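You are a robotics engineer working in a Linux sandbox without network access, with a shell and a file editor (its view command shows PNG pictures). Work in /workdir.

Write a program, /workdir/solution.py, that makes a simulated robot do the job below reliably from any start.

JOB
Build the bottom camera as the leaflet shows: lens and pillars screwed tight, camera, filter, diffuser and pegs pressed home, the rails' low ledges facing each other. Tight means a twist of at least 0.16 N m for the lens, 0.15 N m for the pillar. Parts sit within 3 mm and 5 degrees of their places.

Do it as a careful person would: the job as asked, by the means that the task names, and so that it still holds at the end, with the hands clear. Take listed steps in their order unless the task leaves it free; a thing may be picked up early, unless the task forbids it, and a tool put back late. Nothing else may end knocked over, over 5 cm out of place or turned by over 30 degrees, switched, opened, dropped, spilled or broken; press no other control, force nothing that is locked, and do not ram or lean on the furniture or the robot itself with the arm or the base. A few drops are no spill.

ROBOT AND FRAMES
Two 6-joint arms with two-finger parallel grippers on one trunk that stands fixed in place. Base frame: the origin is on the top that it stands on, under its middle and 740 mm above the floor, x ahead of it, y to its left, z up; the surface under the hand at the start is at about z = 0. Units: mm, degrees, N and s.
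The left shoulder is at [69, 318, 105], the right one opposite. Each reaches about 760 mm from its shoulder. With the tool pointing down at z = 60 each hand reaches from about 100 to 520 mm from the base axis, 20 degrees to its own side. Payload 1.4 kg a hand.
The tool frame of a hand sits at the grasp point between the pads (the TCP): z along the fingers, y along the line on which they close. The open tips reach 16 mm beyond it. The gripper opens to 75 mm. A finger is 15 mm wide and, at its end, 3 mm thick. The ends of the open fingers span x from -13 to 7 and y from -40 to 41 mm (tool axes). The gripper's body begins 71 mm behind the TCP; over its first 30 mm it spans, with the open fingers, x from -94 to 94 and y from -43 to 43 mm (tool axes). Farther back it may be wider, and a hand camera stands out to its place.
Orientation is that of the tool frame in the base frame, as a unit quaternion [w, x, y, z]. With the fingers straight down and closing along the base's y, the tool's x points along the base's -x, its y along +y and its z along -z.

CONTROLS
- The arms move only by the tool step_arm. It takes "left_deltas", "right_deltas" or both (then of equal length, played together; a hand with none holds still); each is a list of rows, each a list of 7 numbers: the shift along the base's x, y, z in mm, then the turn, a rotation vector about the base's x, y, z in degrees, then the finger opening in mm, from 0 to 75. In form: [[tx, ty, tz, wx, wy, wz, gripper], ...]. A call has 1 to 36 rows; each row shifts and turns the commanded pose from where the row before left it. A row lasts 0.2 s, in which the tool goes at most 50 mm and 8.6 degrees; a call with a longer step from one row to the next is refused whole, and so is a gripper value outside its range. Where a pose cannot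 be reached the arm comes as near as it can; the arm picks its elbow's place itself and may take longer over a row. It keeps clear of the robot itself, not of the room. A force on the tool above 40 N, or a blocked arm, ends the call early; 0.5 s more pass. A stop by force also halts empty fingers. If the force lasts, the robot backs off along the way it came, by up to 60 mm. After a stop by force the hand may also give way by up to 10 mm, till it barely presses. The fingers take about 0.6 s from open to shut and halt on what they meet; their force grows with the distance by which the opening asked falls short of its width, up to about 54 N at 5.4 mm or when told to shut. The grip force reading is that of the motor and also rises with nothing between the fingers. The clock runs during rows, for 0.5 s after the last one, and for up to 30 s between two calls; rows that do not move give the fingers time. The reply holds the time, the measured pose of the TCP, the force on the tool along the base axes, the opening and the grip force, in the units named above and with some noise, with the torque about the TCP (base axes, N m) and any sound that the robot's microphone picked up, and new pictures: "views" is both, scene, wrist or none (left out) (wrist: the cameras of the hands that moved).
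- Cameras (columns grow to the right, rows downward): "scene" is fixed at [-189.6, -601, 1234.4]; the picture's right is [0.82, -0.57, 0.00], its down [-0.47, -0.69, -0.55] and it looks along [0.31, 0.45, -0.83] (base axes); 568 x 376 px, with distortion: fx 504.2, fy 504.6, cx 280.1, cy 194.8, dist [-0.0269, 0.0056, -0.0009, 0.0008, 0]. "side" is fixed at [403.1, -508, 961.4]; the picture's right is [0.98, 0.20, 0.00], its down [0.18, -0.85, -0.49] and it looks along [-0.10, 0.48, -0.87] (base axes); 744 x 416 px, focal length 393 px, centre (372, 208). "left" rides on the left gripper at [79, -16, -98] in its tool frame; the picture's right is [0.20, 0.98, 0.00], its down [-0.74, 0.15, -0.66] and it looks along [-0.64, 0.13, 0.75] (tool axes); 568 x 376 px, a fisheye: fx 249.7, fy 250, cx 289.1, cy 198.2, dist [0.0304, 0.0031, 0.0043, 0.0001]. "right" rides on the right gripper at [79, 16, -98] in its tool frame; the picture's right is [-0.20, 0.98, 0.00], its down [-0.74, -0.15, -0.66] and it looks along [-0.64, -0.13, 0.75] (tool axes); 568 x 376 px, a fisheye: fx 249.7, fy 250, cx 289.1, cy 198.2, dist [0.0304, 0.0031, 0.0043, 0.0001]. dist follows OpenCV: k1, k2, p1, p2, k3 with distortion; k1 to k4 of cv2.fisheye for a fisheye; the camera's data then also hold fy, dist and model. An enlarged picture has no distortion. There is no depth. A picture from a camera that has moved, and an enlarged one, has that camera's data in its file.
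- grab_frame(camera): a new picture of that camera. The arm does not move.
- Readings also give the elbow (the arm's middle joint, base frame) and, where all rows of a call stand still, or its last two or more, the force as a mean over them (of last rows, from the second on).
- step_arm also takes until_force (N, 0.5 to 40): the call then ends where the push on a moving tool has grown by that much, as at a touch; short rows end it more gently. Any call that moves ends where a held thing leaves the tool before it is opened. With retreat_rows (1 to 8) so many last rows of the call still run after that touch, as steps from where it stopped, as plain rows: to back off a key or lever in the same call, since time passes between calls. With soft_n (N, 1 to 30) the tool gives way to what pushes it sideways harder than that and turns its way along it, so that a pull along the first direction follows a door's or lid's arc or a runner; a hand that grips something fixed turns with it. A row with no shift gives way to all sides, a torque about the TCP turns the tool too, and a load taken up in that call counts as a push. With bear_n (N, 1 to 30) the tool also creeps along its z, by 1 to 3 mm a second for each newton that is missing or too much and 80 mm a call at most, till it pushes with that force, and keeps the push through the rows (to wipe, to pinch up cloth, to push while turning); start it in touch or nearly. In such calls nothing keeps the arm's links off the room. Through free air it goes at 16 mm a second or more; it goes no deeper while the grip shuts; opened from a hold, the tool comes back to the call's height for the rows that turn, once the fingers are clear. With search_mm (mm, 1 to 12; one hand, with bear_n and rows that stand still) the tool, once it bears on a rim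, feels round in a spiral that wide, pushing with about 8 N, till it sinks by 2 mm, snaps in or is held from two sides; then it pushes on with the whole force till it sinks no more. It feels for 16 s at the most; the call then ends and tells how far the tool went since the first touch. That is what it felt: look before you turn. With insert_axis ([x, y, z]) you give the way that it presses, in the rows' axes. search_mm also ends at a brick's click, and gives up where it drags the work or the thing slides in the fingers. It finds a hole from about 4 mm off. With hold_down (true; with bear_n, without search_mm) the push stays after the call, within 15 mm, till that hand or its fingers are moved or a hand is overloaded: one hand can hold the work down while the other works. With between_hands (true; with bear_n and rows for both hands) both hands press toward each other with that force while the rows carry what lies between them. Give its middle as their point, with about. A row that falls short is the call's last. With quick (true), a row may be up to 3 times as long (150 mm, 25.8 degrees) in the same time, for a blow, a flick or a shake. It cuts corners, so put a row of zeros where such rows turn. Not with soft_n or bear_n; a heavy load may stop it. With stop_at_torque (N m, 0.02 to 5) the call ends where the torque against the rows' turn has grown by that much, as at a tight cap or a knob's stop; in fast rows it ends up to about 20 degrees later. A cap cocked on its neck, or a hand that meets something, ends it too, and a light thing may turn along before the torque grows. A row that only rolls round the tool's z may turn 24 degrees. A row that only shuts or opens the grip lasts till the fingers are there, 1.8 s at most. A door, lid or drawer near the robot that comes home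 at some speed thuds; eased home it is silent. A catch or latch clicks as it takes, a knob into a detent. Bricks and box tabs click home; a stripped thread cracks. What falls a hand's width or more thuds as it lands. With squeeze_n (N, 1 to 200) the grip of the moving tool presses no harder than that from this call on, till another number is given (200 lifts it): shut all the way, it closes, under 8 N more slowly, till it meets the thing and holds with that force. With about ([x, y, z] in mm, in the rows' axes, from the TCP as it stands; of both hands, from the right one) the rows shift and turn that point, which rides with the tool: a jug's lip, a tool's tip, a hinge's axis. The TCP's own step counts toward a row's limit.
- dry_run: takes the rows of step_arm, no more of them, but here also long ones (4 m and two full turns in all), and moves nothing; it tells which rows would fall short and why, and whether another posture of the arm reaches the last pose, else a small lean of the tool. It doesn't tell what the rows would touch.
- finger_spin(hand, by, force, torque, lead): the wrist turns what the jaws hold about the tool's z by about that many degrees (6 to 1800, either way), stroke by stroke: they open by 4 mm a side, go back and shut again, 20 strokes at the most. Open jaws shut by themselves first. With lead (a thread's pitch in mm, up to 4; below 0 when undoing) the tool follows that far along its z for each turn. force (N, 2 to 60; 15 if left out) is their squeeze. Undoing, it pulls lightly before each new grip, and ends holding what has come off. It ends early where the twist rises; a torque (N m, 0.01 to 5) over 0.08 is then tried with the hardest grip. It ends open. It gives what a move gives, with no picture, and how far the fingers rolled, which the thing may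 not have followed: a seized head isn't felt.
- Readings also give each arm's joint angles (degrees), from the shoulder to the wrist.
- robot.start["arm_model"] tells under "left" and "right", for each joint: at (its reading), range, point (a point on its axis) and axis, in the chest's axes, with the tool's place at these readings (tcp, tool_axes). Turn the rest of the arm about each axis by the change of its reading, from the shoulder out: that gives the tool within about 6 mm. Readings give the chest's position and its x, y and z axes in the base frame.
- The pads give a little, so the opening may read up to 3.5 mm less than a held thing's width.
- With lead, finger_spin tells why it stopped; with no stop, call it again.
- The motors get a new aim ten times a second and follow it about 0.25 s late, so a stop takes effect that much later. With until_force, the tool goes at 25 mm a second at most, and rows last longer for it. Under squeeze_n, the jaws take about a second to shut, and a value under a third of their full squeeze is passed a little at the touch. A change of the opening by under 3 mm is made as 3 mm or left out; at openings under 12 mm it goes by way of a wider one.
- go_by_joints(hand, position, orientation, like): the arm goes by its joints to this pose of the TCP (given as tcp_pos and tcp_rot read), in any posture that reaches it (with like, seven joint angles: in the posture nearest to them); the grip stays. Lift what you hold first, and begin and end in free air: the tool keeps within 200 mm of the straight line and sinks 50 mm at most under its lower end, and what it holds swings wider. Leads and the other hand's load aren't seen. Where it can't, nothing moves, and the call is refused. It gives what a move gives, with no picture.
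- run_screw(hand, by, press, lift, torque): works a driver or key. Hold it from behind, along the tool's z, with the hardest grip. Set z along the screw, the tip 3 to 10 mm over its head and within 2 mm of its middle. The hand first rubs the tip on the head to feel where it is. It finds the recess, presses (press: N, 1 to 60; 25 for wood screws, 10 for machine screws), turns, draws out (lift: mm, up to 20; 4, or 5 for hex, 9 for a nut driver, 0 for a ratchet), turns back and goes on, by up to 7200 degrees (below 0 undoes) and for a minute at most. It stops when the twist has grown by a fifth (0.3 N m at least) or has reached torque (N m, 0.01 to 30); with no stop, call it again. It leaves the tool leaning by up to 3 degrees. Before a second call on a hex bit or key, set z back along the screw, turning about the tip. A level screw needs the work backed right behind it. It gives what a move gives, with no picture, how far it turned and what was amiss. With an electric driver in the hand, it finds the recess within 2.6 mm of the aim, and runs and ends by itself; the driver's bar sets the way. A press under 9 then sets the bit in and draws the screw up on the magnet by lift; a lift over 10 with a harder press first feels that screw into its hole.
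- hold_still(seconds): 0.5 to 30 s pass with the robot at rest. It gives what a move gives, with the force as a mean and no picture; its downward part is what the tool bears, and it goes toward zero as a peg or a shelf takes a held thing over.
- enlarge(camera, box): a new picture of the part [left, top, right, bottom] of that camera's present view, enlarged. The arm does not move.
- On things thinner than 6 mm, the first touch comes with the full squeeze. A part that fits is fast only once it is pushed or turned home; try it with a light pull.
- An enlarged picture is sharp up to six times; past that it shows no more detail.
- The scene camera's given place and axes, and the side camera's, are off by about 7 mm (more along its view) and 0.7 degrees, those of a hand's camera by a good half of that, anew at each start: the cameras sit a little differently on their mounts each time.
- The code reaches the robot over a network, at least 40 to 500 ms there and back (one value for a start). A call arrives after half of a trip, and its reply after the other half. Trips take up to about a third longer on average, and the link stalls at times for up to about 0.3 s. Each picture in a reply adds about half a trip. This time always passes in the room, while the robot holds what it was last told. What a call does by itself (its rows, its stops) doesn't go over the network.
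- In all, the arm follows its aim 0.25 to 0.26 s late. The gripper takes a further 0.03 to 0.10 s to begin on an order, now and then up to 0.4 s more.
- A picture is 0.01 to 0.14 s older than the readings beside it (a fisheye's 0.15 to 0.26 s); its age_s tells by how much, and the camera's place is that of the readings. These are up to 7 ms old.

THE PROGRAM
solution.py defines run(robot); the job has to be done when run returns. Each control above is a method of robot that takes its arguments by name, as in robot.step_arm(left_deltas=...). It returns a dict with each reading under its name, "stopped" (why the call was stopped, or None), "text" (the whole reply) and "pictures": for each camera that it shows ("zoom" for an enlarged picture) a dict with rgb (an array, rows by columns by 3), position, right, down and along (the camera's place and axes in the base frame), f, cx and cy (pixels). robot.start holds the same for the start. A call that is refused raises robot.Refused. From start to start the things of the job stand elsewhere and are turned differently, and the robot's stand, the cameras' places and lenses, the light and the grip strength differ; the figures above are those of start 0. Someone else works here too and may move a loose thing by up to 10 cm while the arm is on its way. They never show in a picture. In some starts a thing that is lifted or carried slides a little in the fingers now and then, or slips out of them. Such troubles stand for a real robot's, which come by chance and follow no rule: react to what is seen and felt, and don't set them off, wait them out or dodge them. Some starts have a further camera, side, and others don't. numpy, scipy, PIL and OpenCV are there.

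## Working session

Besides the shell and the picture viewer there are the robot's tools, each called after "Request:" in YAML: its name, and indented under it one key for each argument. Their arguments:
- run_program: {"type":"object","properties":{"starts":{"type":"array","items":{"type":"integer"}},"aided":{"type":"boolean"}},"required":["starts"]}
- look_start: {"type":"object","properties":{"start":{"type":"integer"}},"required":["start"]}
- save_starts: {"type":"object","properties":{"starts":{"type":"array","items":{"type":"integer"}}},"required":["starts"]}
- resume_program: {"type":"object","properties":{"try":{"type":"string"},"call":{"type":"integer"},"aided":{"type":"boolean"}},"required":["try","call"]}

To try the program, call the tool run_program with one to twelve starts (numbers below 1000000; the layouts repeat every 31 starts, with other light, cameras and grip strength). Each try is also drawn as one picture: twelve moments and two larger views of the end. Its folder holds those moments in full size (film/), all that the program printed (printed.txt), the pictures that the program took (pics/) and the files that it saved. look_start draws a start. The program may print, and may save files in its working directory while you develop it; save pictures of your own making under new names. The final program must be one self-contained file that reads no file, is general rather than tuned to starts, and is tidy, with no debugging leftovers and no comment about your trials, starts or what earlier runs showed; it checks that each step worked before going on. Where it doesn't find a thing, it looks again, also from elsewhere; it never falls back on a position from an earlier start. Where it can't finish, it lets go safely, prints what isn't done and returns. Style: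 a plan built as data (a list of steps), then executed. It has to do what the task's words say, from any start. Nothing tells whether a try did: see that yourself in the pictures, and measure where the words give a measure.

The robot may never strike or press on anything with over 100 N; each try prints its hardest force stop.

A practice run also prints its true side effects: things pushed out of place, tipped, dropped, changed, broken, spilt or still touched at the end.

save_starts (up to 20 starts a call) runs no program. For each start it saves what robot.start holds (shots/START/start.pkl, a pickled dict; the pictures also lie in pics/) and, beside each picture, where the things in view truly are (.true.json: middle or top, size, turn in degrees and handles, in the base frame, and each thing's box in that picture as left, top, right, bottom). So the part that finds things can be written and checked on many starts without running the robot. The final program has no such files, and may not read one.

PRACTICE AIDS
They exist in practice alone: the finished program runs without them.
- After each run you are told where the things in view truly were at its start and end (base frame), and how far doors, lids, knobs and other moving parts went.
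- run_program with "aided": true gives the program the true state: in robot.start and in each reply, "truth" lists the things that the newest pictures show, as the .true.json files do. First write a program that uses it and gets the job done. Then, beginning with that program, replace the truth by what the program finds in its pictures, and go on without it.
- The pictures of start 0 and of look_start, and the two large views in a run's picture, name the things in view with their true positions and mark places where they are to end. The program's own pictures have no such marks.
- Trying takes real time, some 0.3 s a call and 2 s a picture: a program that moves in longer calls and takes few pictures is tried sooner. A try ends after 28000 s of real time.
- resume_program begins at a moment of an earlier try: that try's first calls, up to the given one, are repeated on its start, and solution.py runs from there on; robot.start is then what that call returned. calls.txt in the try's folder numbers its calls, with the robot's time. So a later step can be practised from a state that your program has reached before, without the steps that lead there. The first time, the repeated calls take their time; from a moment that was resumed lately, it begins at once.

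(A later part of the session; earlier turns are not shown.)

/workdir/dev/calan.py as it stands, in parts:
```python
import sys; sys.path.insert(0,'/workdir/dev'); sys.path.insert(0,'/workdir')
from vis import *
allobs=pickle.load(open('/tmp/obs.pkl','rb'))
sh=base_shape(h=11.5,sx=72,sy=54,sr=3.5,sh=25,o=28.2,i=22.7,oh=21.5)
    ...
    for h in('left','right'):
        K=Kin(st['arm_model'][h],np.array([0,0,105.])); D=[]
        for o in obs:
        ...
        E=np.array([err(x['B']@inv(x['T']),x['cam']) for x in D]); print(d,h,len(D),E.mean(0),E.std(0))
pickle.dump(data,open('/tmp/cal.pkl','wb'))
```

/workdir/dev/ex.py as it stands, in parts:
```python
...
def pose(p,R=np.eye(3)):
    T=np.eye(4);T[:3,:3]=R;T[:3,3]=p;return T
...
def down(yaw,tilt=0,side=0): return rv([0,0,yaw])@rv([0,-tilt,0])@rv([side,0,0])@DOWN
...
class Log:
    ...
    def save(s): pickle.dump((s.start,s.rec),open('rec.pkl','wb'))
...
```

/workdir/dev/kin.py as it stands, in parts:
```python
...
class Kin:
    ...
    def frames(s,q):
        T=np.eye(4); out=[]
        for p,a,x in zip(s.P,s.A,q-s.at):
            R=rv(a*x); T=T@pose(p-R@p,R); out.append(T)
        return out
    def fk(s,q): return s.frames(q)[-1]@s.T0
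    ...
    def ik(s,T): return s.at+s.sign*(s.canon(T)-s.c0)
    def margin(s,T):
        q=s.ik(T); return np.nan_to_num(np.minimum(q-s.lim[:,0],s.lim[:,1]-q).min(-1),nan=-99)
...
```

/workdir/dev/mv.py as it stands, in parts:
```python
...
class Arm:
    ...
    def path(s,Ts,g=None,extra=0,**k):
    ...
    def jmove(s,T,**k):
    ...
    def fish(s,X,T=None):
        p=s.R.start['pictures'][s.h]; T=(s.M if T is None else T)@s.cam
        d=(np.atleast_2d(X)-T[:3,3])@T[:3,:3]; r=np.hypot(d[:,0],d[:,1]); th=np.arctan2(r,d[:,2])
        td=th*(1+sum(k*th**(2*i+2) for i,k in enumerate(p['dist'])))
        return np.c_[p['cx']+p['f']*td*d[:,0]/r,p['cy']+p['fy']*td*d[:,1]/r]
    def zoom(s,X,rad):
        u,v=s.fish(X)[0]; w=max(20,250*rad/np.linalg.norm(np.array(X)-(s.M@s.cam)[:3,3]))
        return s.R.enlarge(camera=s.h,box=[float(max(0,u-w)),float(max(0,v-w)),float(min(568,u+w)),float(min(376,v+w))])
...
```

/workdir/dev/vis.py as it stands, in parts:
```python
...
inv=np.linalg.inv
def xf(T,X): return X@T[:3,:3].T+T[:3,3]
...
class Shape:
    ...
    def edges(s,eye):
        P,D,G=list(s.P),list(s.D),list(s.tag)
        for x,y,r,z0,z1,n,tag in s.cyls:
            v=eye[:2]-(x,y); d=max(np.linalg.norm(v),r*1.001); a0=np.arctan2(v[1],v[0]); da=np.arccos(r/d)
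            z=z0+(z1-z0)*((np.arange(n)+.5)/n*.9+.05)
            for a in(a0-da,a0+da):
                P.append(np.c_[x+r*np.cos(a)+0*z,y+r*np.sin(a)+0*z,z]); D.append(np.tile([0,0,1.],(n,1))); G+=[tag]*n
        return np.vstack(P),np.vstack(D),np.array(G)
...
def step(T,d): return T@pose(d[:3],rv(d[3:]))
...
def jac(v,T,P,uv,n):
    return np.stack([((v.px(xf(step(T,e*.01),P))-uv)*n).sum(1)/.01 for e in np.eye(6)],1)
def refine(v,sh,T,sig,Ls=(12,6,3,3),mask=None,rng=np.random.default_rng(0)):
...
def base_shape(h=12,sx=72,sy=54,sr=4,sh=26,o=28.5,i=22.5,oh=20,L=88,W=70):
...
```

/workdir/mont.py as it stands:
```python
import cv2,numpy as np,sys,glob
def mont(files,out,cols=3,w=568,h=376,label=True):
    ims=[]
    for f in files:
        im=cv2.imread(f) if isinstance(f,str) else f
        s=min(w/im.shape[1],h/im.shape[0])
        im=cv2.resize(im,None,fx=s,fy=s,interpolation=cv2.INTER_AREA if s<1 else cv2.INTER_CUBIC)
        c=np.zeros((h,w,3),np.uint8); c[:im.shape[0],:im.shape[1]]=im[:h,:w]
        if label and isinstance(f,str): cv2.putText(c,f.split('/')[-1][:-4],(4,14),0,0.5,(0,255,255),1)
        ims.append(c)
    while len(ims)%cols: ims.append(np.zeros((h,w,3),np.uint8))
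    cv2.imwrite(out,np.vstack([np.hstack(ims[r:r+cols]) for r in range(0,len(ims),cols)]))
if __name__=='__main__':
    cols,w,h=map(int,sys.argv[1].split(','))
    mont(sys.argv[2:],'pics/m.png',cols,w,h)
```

```bash
cd /workdir; export OMP_NUM_THREADS=1 OPENBLAS_NUM_THREADS=1; cat > dev/cal2.py <<'EOF'
import sys; sys.path.insert(0,'/workdir/dev'); sys.path.insert(0,'/workdir')
from vis import *
data=pickle.load(open('/tmp/cal.pkl','rb'))
def grav(K,q):
    F=K.frames(q); cs=[(K.P[1]+K.P[2])/2,(K.P[2]+K.P[3])/2,K.P[3]+[0,0,-30],xf(K.T0,K.Wt),xf(K.T0,np.array([-44,0,-90.]))]; ms=[1.2,1.0,.45,.4,.75]
    t=np.zeros(6)
    for j in range(6):
        a=F[j][:3,:3]@K.A[j]; o=xf(F[j],K.P[j])
        for l,(c,m) in enumerate(zip(cs,ms),1):
            if l>=j: t[j]+=a@np.cross(xf(F[l],c)-o,[0,0,-9.81*m])/1000
    return t
def vec(E): return np.r_[E[:3,3],vr(E[:3,:3])]
def skew(p): return np.array([[0,-p[2],p[1]],[p[2],0,-p[0]],[-p[1],p[0],0]])
def Ad(T):
    R=T[:3,:3]; return np.block([[R,skew(T[:3,3])@R*np.pi/180],[np.zeros((3,3)),R]])
feat={'o':(lambda x:np.ones(6),4),'g':(lambda x:x['g'],.5),'b':(lambda x:np.tanh(x['g']/.05),.5),'d':(lambda x:x['dq'],.5),'D':(lambda x:np.sign(x['dq']),.5),'s':(lambda x:np.radians(x['q']),2),'c':(lambda x:np.cos(np.radians(x['q'])),1),'n':(lambda x:np.sin(np.radians(x['q'])),1)}
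for key,(K,D) in data.items():
    cam0=inv(D[0]['M'])@D[0]['cam']
    for x in D: x['g']=grav(K,x['q']); x['L']=np.linalg.cholesky(inv(inv(x['H'])*4+np.diag([.2,.2,.2,.05,.05,.05])**2)).T
    print(key)
    for use in('o','og','ob','od','oD','os','ogbd','ogbds','ogbdcn'):
        p=np.zeros(12+6*len(use)); sig=np.r_[[3]*3,[.5]*3,.5,.5,.3,.05,.05,.5,np.repeat([feat[u][1] for u in use],6)]
        for it in range(12):
            A=np.diag(1/sig**2); b=-p/sig**2; es=[];cost=0
            for x in D:
                Fm=np.hstack([np.diag(feat[u][0](x)) for u in use]); q=x['q']+Fm@p[12:]
                M=K.fk(q); C=M@step(cam0,p[:6]); B=step(x['B'],p[6:12]); e=vec(inv(x['T'])@inv(C)@B)
                Jq=K.jac(q); Jq=np.r_[M[:3,:3].T@Jq[:3],M[:3,:3].T@Jq[3:]]
                J=x['L']@np.hstack([-Ad(inv(B)@C),np.eye(6),-Ad(inv(B)@M)@Jq@Fm]); r=x['L']@e
                w=1/(1+r@r/(12 if it>3 else 1000)); A+=w*J.T@J; b-=w*J.T@r; es.append(e); cost+=np.log1p(r@r/12)
            p+=np.linalg.solve(A,b)
        print(' ',use.ljust(6),round(cost,1),'mad',np.median(np.abs(es),0)*1.48,*(['cam',p[:6],'o',p[12:18]] if len(use)==1 else [p[18:]] if len(use)==2 else ['\n      ',p[18:]] if len(use)==4 else []))
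EOF
time python3 dev/cal2.py
```

```text
('005_start0', 'left')
  o      69.6 mad [1.2  1.12 1.46 0.39 0.53 0.27] cam [  1.1    4.41 -12.84  -0.52  -0.33  -0.31] o [ 1.19 -0.6   1.31 -4.73 -1.28 -2.25]
  og     65.5 mad [1.43 1.37 1.21 0.49 0.34 0.26] [ 0.    0.17 -0.3   0.59  2.06  0.  ]
  ob     71.8 mad [1.37 1.18 1.86 0.45 0.44 0.29] [ 0.   -0.01  0.02  0.06  0.27  0.02]
  od     67.9 mad [1.23 1.04 1.81 0.45 0.49 0.23] [-0.12  0.1  -0.03  0.12 -0.18 -0.07]
  oD     68.9 mad [1.3  1.44 1.63 0.39 0.47 0.28] [ 0.01  0.1  -0.01  0.1  -0.1  -0.11]
  os     65.4 mad [1.01 1.2  0.9  0.54 0.4  0.64] [ 1.05  2.11  0.62  0.33 -0.52 -0.13]
  ogbd   64.1 mad [1.29 1.48 1.17 0.47 0.29 0.28] 
       [ 0.    0.17 -0.26  0.56  1.66  0.    0.   -0.03  0.04  0.04  0.    0.01 -0.06 -0.04 -0.03  0.1  -0.1  -0.1 ]
  ogbds  56.6 mad [0.87 0.9  0.72 0.54 0.48 0.63]
  ogbdcn 55.6 mad [0.88 0.9  0.68 0.45 0.52 0.69]
('005_start0', 'right')
  o      58.2 mad [0.81 1.2  0.81 0.86 0.36 0.24] cam [-0.92  1.11  8.    0.42  0.01  0.11] o [-0.2   0.39  0.59  0.26  0.86 -0.33]
  og     56.8 mad [0.73 1.04 0.64 0.81 0.31 0.24] [0.   0.02 0.16 0.07 0.08 0.  ]
  ob     57.8 mad [0.79 1.18 0.78 0.86 0.36 0.23] [0.   0.01 0.01 0.09 0.   0.04]
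  od     44.2 mad [0.56 0.58 0.9  0.84 0.31 0.17] [-0.48 -0.03 -0.02 -0.02 -0.06 -0.05]
  oD     49.2 mad [0.77 0.73 0.9  0.79 0.32 0.14] [-0.1  -0.02  0.    0.01  0.03 -0.05]
  os     54.0 mad [0.61 1.01 0.73 0.89 0.29 0.24] [ 0.08  0.47  0.47  0.02  0.01 -0.01]
  ogbd   41.2 mad [0.61 0.61 0.8  0.73 0.26 0.15] 
       [ 0.    0.02  0.2   0.04 -0.1   0.    0.    0.01 -0.01  0.02  0.1   0.   -0.46 -0.03 -0.   -0.01 -0.06 -0.06]
  ogbds  36.0 mad [0.49 0.6  0.69 0.77 0.34 0.15]
  ogbdcn 34.7 mad [0.45 0.6  0.62 0.76 0.32 0.15]
('005_start7', 'left')
  o      100.5 mad [2.19 1.22 2.52 0.72 0.45 0.44] cam [-1.32  6.   -4.9  -0.06  0.57  0.61] o [ 1.51 -1.59  2.72 -6.29 -0.44 -0.14]
  og     84.4 mad [1.86 1.48 1.   0.39 0.55 0.45] [ 0.    0.19 -0.32  0.11  1.91 -0.  ]
  ob     96.3 mad [1.47 1.56 2.36 0.47 0.44 0.5 ] [ 0.    0.58  0.03 -0.13  0.29 -0.02]
  od     93.3 mad [1.5  1.47 2.38 0.55 0.44 0.36] [-0.07  0.24 -0.03  0.19 -0.07  0.17]
  oD     92.6 mad [1.37 1.65 2.17 0.45 0.45 0.36] [-0.02  0.23 -0.02  0.17 -0.03  0.19]
  os     78.4 mad [1.31 1.24 0.97 0.51 0.64 0.88] [ 1.12  2.74  0.78  1.1  -0.14  0.08]
  ogbd   81.5 mad [1.95 1.65 1.29 0.42 0.57 0.37] 
       [ 0.    0.19 -0.38  0.12  0.86 -0.    0.    0.26  0.07  0.08  0.23 -0.04  0.02 -0.02  0.01  0.05  0.04  0.27]
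  ogbds  71.3 mad [1.06 0.83 0.99 0.64 0.64 0.84]
  ogbdcn 71.2 mad [1.11 0.85 1.01 0.64 0.68 0.8 ]
('005_start7', 'right')
  o      64.3 mad [1.05 1.13 1.09 0.36 0.36 0.25] cam [-0.53  1.71  0.49 -0.75  0.04  0.17] o [ 1.36  0.45 -0.55 -1.15  2.25  4.23]
  og     59.6 mad [0.83 1.13 0.8  0.21 0.37 0.26] [ 0.    0.1  -0.04 -0.05  0.63 -0.  ]
  ob     64.1 mad [0.93 1.16 1.17 0.28 0.42 0.27] [ 0.    0.01 -0.01  0.4   0.08 -0.03]
  od     48.2 mad [0.7  0.72 0.77 0.34 0.32 0.17] [-0.29 -0.   -0.    0.08  0.08  0.22]
  oD     50.8 mad [0.81 0.68 0.93 0.35 0.33 0.19] [-0.08  0.01 -0.01  0.05  0.07  0.21]
  os     56.8 mad [0.94 1.11 0.86 0.27 0.32 0.33] [0.28 1.13 0.24 0.41 0.01 0.15]
  ogbd   45.7 mad [0.75 0.77 0.77 0.29 0.28 0.15] 
       [ 0.    0.08  0.05  0.02  0.8   0.    0.   -0.01 -0.    0.76  0.02  0.01 -0.23 -0.02 -0.01  0.07  0.11  0.2 ]
  ogbds  41.6 mad [0.63 0.65 0.75 0.29 0.21 0.31]
  ogbdcn 40.7 mad [0.66 0.68 0.64 0.28 0.21 0.29]
real	0m19.095s
user	0m18.946s
sys	0m0.108s
```

```bash
cd /workdir; export OMP_NUM_THREADS=1 OPENBLAS_NUM_THREADS=1; cat > dev/cal3.py <<'EOF'
import sys; sys.path.insert(0,'/workdir/dev'); sys.path.insert(0,'/workdir')
from vis import *
allobs=pickle.load(open('/tmp/obs.pkl','rb'))
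class V2(View):
    def px(s,X):
        x=X[...,:2]/np.maximum(X[...,2:],1e-3); I=s.I
        r=np.linalg.norm(x,axis=-1,keepdims=True)+1e-9; th=np.arctan(r); u=x/r*th
        u=u*(1+I[0]/100+I[3]/100*th**2)*[1,1+I[4]/100]+I[1:3]/250
        t=np.linalg.norm(u,axis=-1,keepdims=True); x=u/t*np.tan(np.minimum(t,1.5))
        return x*s.f+s.c
p0=dict(h=11.5,sx=72,sy=54,sr=3.5,sh=25,o=28.2,i=22.7,oh=21.5)
data={}
for d,(st,obs) in allobs.items():
    for h in('left','right'):
        I=np.zeros(5); O=[]; p=dict(p0); free=list(p)
        for o in obs:
            if o[3]==h and o[2]>.45: v=V2(o[0].p); v.I=I; O.append([v,o[1],o])
        for L in(5,4,4,3,3,3):
            sh=base_shape(**p); shs=[base_shape(**{**p,k:p[k]+.01}) for k in free]; A=np.eye(5+len(free))*.1; b=np.zeros(5+len(free)); qs=[]
            for o in O:
                v=o[0]; T,q,info=refine(v,sh,o[1],[50,50,50,20,20,20],(L,)); o[1]=T; qs.append(q); o[3:]=[q,info[4]]
                i,y,n,inl,_=info; eye=inv(T)[:3,3]; P=sh.edges(eye)[0][i]; X=xf(T,P); uv=v.px(X); r=((y-uv)*n).sum(1)
                w=1/(1+(r/(L/3))**2)**2; J=jac(v,T,P,uv,n); Jp=[]
                for k in range(5):
                    I[k]+=.01; Jp.append(((v.px(X)-uv)*n).sum(1)/.01); I[k]-=.01
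                Jp=np.stack(Jp+[((v.px(xf(T,s.edges(eye)[0][i]))-uv)*n).sum(1)/.01 for s in shs],1)
                Hi=inv(J.T@(J*w[:,None])); Jr=Jp-J@(Hi@(J.T@(Jp*w[:,None]))); A+=Jr.T@(Jr*w[:,None]); b+=Jr.T@(w*r)
            dd=np.linalg.solve(A,b)
            if L==3 and np.abs(dd).max()<.02: break
            I+=dd[:5]
            for k,x in zip(free,dd[5:]): p[k]+=x
        print(d,h,'q',np.mean(qs).round(2),'I',I,np.sqrt(np.diag(inv(A)))[:5]*.5,{k:round(float(x),2) for k,x in p.items()})
        K=Kin(st['arm_model'][h],np.array([0,0,105.])); D=[]
        for v,T,o,q,H in O:
            T,q,info=refine(v,base_shape(**p),T,[50,50,50,20,20,20],(3,3))
            M=tcp(o[4],h); D.append(dict(T=T,H=info[4],q=K.ik(M),M=M,dq=K.ik(o[5])-K.ik(M),cam=o[0].T,B=o[6]))
        data[d,h]=(K,D)
pickle.dump(data,open('/tmp/cal.pkl','wb'))
EOF
time python3 dev/cal3.py; sed -i "s/for use in('o','og','ob','od','oD','os','ogbd','ogbds','ogbdcn')/for use in('o','og','od','os','ogbd','ogbds')/" dev/cal2.py; python3 dev/cal2.py
```

```text
005_start0 left q 0.32 I [-0.79 -0.06 -9.99 -0.51 -0.06] [0.15 0.55 0.75 0.08 0.05] {'h': 11.21, 'sx': 72.05, 'sy': 53.85, 'sr': 3.4, 'sh': 24.3, 'o': 28.11, 'i': 22.78, 'oh': 20.76}
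005_start0 right q 0.47 I [-0.92 -0.9  -6.37  0.01 -0.3 ] [0.1  0.43 0.58 0.05 0.04] {'h': 11.15, 'sx': 72.06, 'sy': 53.95, 'sr': 3.27, 'sh': 23.83, 'o': 28.2, 'i': 22.69, 'oh': 20.67}
005_start7 left q 0.35 I [ 0.    1.87 -5.63  0.22 -0.29] [0.14 0.51 0.7  0.07 0.05] {'h': 10.56, 'sx': 71.8, 'sy': 54.11, 'sr': 3.3, 'sh': 23.6, 'o': 28.14, 'i': 22.73, 'oh': 20.42}
005_start7 right q 0.3 I [-0.47 -0.53 -9.01 -0.22 -0.63] [0.14 0.59 0.8  0.08 0.05] {'h': 11.02, 'sx': 71.99, 'sy': 53.95, 'sr': 3.23, 'sh': 23.91, 'o': 28.21, 'i': 22.56, 'oh': 20.77}
('005_start0', 'left')
  o      102.0 mad [3.23 3.27 5.04 2.28 1.54 0.7 ] cam [ -0.24   2.63 -12.21  -0.57  -0.2   -0.08] o [ 1.15 -1.46  2.44 -4.87 -1.34 -2.19]
  og     96.0 mad [3.17 2.71 3.82 2.16 1.6  0.69] [0.   0.27 0.2  0.14 1.71 0.  ]
  od     100.5 mad [2.78 3.3  4.66 2.25 1.42 0.77] [ 0.02  0.15 -0.05  0.05 -0.11  0.11]
  os     94.9 mad [2.45 1.87 4.12 2.54 1.55 1.12] [ 1.21  2.38  0.3  -0.72 -0.95 -0.07]
  ogbd   95.9 mad [2.88 2.85 3.68 2.26 1.63 0.68] 
       [ 0.    0.29  0.24  0.25  1.8   0.    0.   -0.05  0.01 -0.03 -0.08  0.02  0.12 -0.07 -0.01  0.08 -0.09 -0.01]
  ogbds  90.0 mad [2.61 2.22 3.63 2.1  1.47 0.96]
('005_start0', 'right')
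  o      99.8 mad [1.91 1.76 2.39 1.46 0.8  0.63] cam [ 0.35 -1.26  9.18  0.57 -0.06 -0.06] o [-0.49  1.3  -0.39  0.81  0.37 -0.42]
  og     96.2 mad [1.83 1.79 1.9  1.44 0.88 0.61] [ 0.    0.05  0.47 -0.24 -0.43 -0.  ]
  od     95.9 mad [2.01 1.68 2.28 1.55 0.71 0.58] [-0.38 -0.01 -0.05 -0.02  0.04 -0.02]
  os     96.0 mad [1.82 2.01 2.33 1.55 0.71 0.67] [-0.39  0.45  0.33 -0.16  0.13  0.  ]
  ogbd   91.3 mad [1.69 1.62 2.15 1.26 0.91 0.58] 
       [ 0.    0.06  0.48 -0.06 -0.78 -0.    0.    0.01 -0.05 -0.01  0.18 -0.01 -0.42 -0.04 -0.01  0.02 -0.07 -0.01]
  ogbds  89.3 mad [1.59 1.56 2.82 1.38 0.82 0.64]
('005_start7', 'left')
  o      120.4 mad [3.23 2.68 4.81 2.16 1.71 0.7 ] cam [-0.88  5.57 -5.91 -0.12  0.59  0.58] o [ 1.44 -2.21  3.48 -6.36 -0.69  0.41]
  og     106.2 mad [2.55 2.17 3.81 1.76 1.8  0.58] [ 0.    0.21 -0.18 -0.42  1.41  0.  ]
  od     117.8 mad [3.65 2.26 4.05 1.89 1.73 0.71] [ 0.13  0.14 -0.1  -0.01  0.01  0.21]
  os     103.3 mad [2.1  1.94 4.05 1.74 1.74 1.06] [ 0.87  2.77  0.46  0.71 -0.37  0.26]
  ogbd   104.2 mad [2.57 2.03 4.2  1.62 1.83 0.79] 
       [ 0.    0.23 -0.18 -0.41  1.26  0.    0.    0.24  0.07  0.07  0.09  0.02  0.09 -0.03  0.03  0.05  0.08  0.3 ]
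  ogbds  100.8 mad [2.19 2.04 4.14 1.67 1.66 0.99]
('005_start7', 'right')
  o      101.9 mad [1.95 1.94 3.07 1.24 1.56 0.5 ] cam [-0.51 -1.39 -0.03 -1.06  0.19  0.29] o [ 1.36  0.44 -0.38 -0.93  2.26  4.5 ]
  og     91.4 mad [2.2  2.27 3.58 1.42 1.39 0.5 ] [ 0.    0.19  0.23 -0.44  0.07 -0.  ]
  od     94.4 mad [1.9  2.4  3.59 1.23 1.52 0.61] [-0.3   0.07  0.04  0.08  0.21  0.17]
  os     91.7 mad [2.1  2.01 3.08 1.44 1.43 0.5 ] [0.2  1.62 0.13 0.07 0.04 0.02]
  ogbd   87.5 mad [1.9  1.87 3.53 1.34 1.42 0.56] 
       [ 0.    0.18  0.29 -0.47  0.35 -0.    0.   -0.02 -0.01  0.07  0.02 -0.03 -0.15  0.05  0.04  0.07  0.15  0.09]
  ogbds  86.7 mad [1.92 2.06 3.44 1.33 1.4  0.63]
real	0m21.884s
user	0m14.070s
sys	0m7.767s
```

```bash
cd /workdir; cat > solution.py <<'EOF'
import sys; sys.path.insert(0,'/workdir/dev')
from mv import *
def run(robot):
    R=Log(robot); rng=np.random.default_rng(2)
    TT=robot.start['truth']
    arms={h:Arm(R,h) for h in ('left','right')}
    for h,a in arms.items():
        sg=1 if h=='left' else -1
        a.park=pose([200,sg*450,220],down(sg*45,30)); a.jmove(a.park)
    seen=set()
    for t in TT:
        if t['name'] in seen: continue
        seen.add(t['name']); B=np.array(t['centre']); rad=np.linalg.norm(t['size'])/2*1.1+12
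        a=min(arms.values(),key=lambda a:np.linalg.norm(a.K.base-B[:2]))
        n=0;tries=0;dirs=[]
        while n<7 and tries<30000:
            tries+=1
            P=np.r_[B[:2]+rng.uniform(-200,200,2),rng.uniform(75,200)]
            T=pose(P,down(rng.uniform(-180,180),rng.uniform(-40,45),rng.uniform(-30,30)))
            uv=a.fish(B,T)[0]; c=(T@a.cam)[:3,3]; dist=np.linalg.norm(c-B)
            if not(200<uv[0]<370 and 90<uv[1]<190 and 120<dist<260 and c[2]>110): continue
            if not(120<P[0]<(420 if P[1]>-100 else 520)) or a.K.margin(T)<3 or np.hypot(*(P[:2]-a.K.base))<150: continue
            if P[2]<110 and P[1]>250 and P[0]>330: continue
            Wp=T@np.r_[a.K.Wt,1]
            if Wp[0]>(440 if P[1]>-100 else 520) or Wp[0]<100: continue
            if any((c-B)@d/dist>.95 for d in dirs) and tries<20000: continue
            qa,qb=a.K.ik(a.C),a.K.ik(T)
            mid=[a.K.fk(qa+(qb-qa)*t) for t in np.linspace(0,1,12)]
            if min(min(m[2,3],(m@a.cam)[2,3]-20) for m in mid)<74 or max(m[0,3] for m in mid if 1)>(440 if P[1]>-100 else 530): continue
            dirs.append((c-B)/dist)
            r=a.jmove(T,extra=1); R.rec.append(('part',{'hand':a.h},t,0)); a.zoom(B,rad); n+=1
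            if t['name']=='camera base':
                X=B+np.array([-54,72,0]); a.zoom(X,30)
        a.jmove(a.park)
    a,b=arms['left'],arms['right']
    for g in (75,50,25,10,0):
        for x in (a,b):
            x.path([x.C],g=g,extra=5); R.rec.append(('fingers',{'hand':x.h},R.last,0)); R.enlarge(camera=x.h,box=[170,100,410,300])
    a.jmove(pose([230,150,200],down(-60,45)),g=75)
    for g in (75,25):
      for yaw in (0,45,90,135,180):
        T=pose([280,-50,130],down(yaw-40+0,0))
        if b.K.margin(T)<1: continue
        b.jmove(T,g=g,extra=4); R.rec.append(('other',{'hand':'right'},R.last,0)); a.zoom((b.M@np.array([-20,0,-70,1]))[:3],150)
    R.save()
EOF
```

```text
(no output)
```

Request:
run_program:
  starts: [0]
  aided: true

```text
start 0: the program ran to its end; ended at 346 s after 200 calls; force stops 0; side effects: none; picture: runs/006_start0/film.png
truly, at the start (base frame, mm): camera base middle [321.0, 129.0, 13.0], turned -90.0 degrees; carrier plate middle [341.0, -121.0, 22.0], turned -67.0 degrees; ring light middle [210.0, -368.0, 14.0], turned 118.0 degrees; board rail middle [193.0, 178.0, 8.0], turned -90.0 degrees; board rail middle [459.0, 91.0, 8.0], turned -78.0 degrees; camera middle [274.0, 295.0, 23.0], turned 29.0 degrees; lens middle [226.0, 567.0, 17.0], turned 123.0 degrees; lens filter middle [264.0, 483.0, 6.0], turned 12.0 degrees; pillar middle [265.0, 375.0, 13.0], turned 160.0 degrees; pillar middle [360.0, 367.0, 13.0], turned 99.0 degrees; pillar middle [73.0, 484.0, 13.0], turned -133.0 degrees; pillar middle [442.0, 599.0, 13.0], turned 156.0 degrees; diffuser ring middle [559.0, -111.0, 8.0], turned -87.0 degrees; brass peg middle [447.0, 499.0, 40.0], turned -82.0 degrees; brass peg middle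 [454.0, 450.0, 40.0], turned -82.0 degrees; brass peg middle [461.0, 400.0, 40.0], turned -82.0 degrees
truly, at the end (base frame, mm): camera base middle [321.0, 129.0, 13.0], turned -90.0 degrees; carrier plate middle [341.0, -121.0, 22.0], turned -67.0 degrees; ring light middle [210.0, -368.0, 14.0], turned 118.0 degrees; board rail middle [193.0, 178.0, 8.0], turned -90.0 degrees; board rail middle [459.0, 91.0, 8.0], turned -78.0 degrees; camera middle [274.0, 295.0, 23.0], turned 29.0 degrees; lens middle [226.0, 567.0, 17.0], turned 123.0 degrees; lens filter middle [264.0, 483.0, 6.0], turned 12.0 degrees; pillar middle [265.0, 375.0, 13.0], turned 160.0 degrees; pillar middle [360.0, 367.0, 13.0], turned 99.0 degrees; pillar middle [73.0, 484.0, 13.0], turned -133.0 degrees; pillar middle [442.0, 599.0, 13.0], turned 156.0 degrees; diffuser ring middle [559.0, -111.0, 8.0], turned -87.0 degrees; brass peg middle [447.0, 499.0, 40.0], turned -82.0 degrees; brass peg middle [454.0, 450.0, 40.0], turned -82.0 degrees; brass peg middle [461.0, 400.0, 40.0], turned -82.0 degrees
```

```bash
cd /workdir; cat runs/006*/log.txt; cat > /tmp/t.py <<'EOF'
import sys; sys.path.insert(0,'/workdir/dev'); sys.path.insert(0,'/workdir')
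from mv import *
from mont import mont
st,rec=pickle.load(open(f'runs/006_start0/rec.pkl','rb'))
ims={}
for j,(n,k,r,_) in enumerate(rec):
    if n=='part':
        ims.setdefault(r['name'],[]).append(rec[j+1][2]['pictures']['zoom']['rgb'][::-1,::-1,::-1].copy())
        if r['name']=='camera base': ims.setdefault('stud',[]).append(rec[j+2][2]['pictures']['zoom']['rgb'][::-1,::-1,::-1].copy())
    if n in('other','fingers'): ims.setdefault(n,[]).append(rec[j+1][2]['pictures']['zoom']['rgb'][::-1,::-1,::-1].copy())
print({k:len(v) for k,v in ims.items()})
pickle.dump(ims,open('/tmp/ims.pkl','wb'))
g=lambda im:(255*(im/255.)**.6).astype(np.uint8)
mont(ims['stud'][:2]+ims['camera'][:2]+[g(x) for x in ims['lens'][:4]]+ims['lens filter'][:2]+ims['pillar'][:3]+ims['brass peg'][:1]+ims['diffuser ring'][:1]+ims['ring light'][:1],'pics/m.png',4,440,440)
EOF
python3 /tmp/t.py
```

```text
{'camera base': 7, 'stud': 7, 'carrier plate': 7, 'ring light': 7, 'board rail': 7, 'camera': 7, 'lens': 7, 'lens filter': 7, 'pillar': 7, 'diffuser ring': 7, 'brass peg': 7, 'fingers': 10, 'other': 10}
```

View /workdir/pics/m.png

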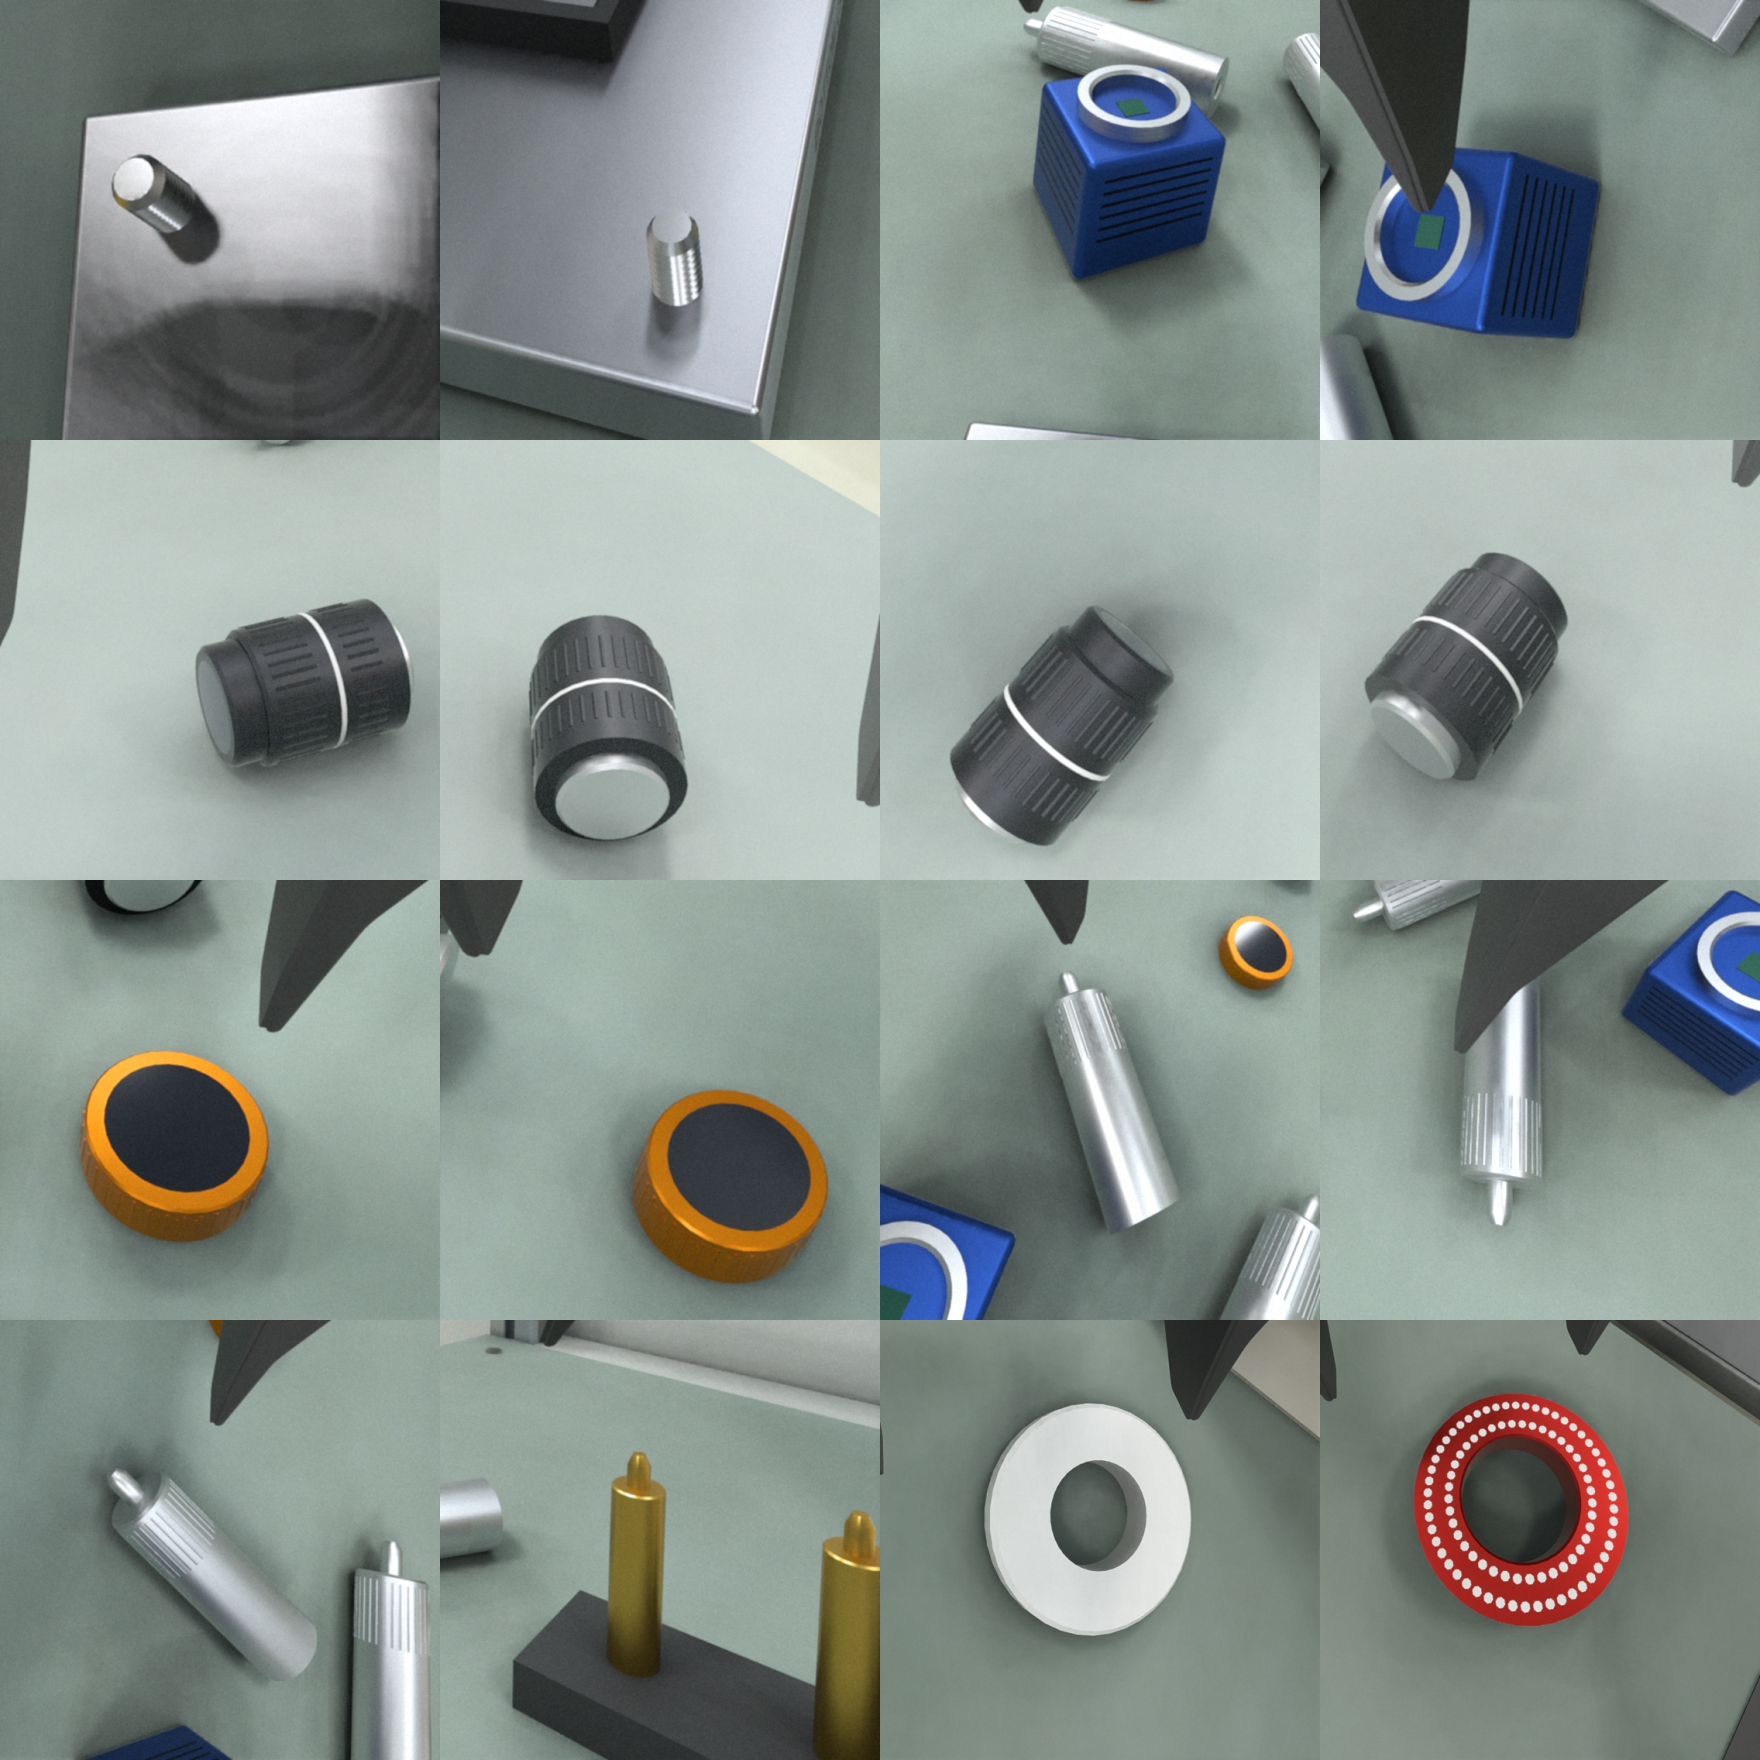

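```bash
cd /workdir; cat > /tmp/t.py <<'EOF'
import sys; sys.path.insert(0,'/workdir/dev'); sys.path.insert(0,'/workdir')
from mv import *
from mont import mont
ims=pickle.load(open('/tmp/ims.pkl','rb'))
g=lambda im:(255*(im/255.)**.6).astype(np.uint8)
mont([g(x) for x in ims['other'][:5]+ims['other'][7:8]+[ims['fingers'][i] for i in (0,4,9)]+ims['carrier plate'][:2]]+ims['board rail'][:1],'pics/m.png',4,440,440)
EOF
python3 /tmp/t.py
```

```text
(no output)
```

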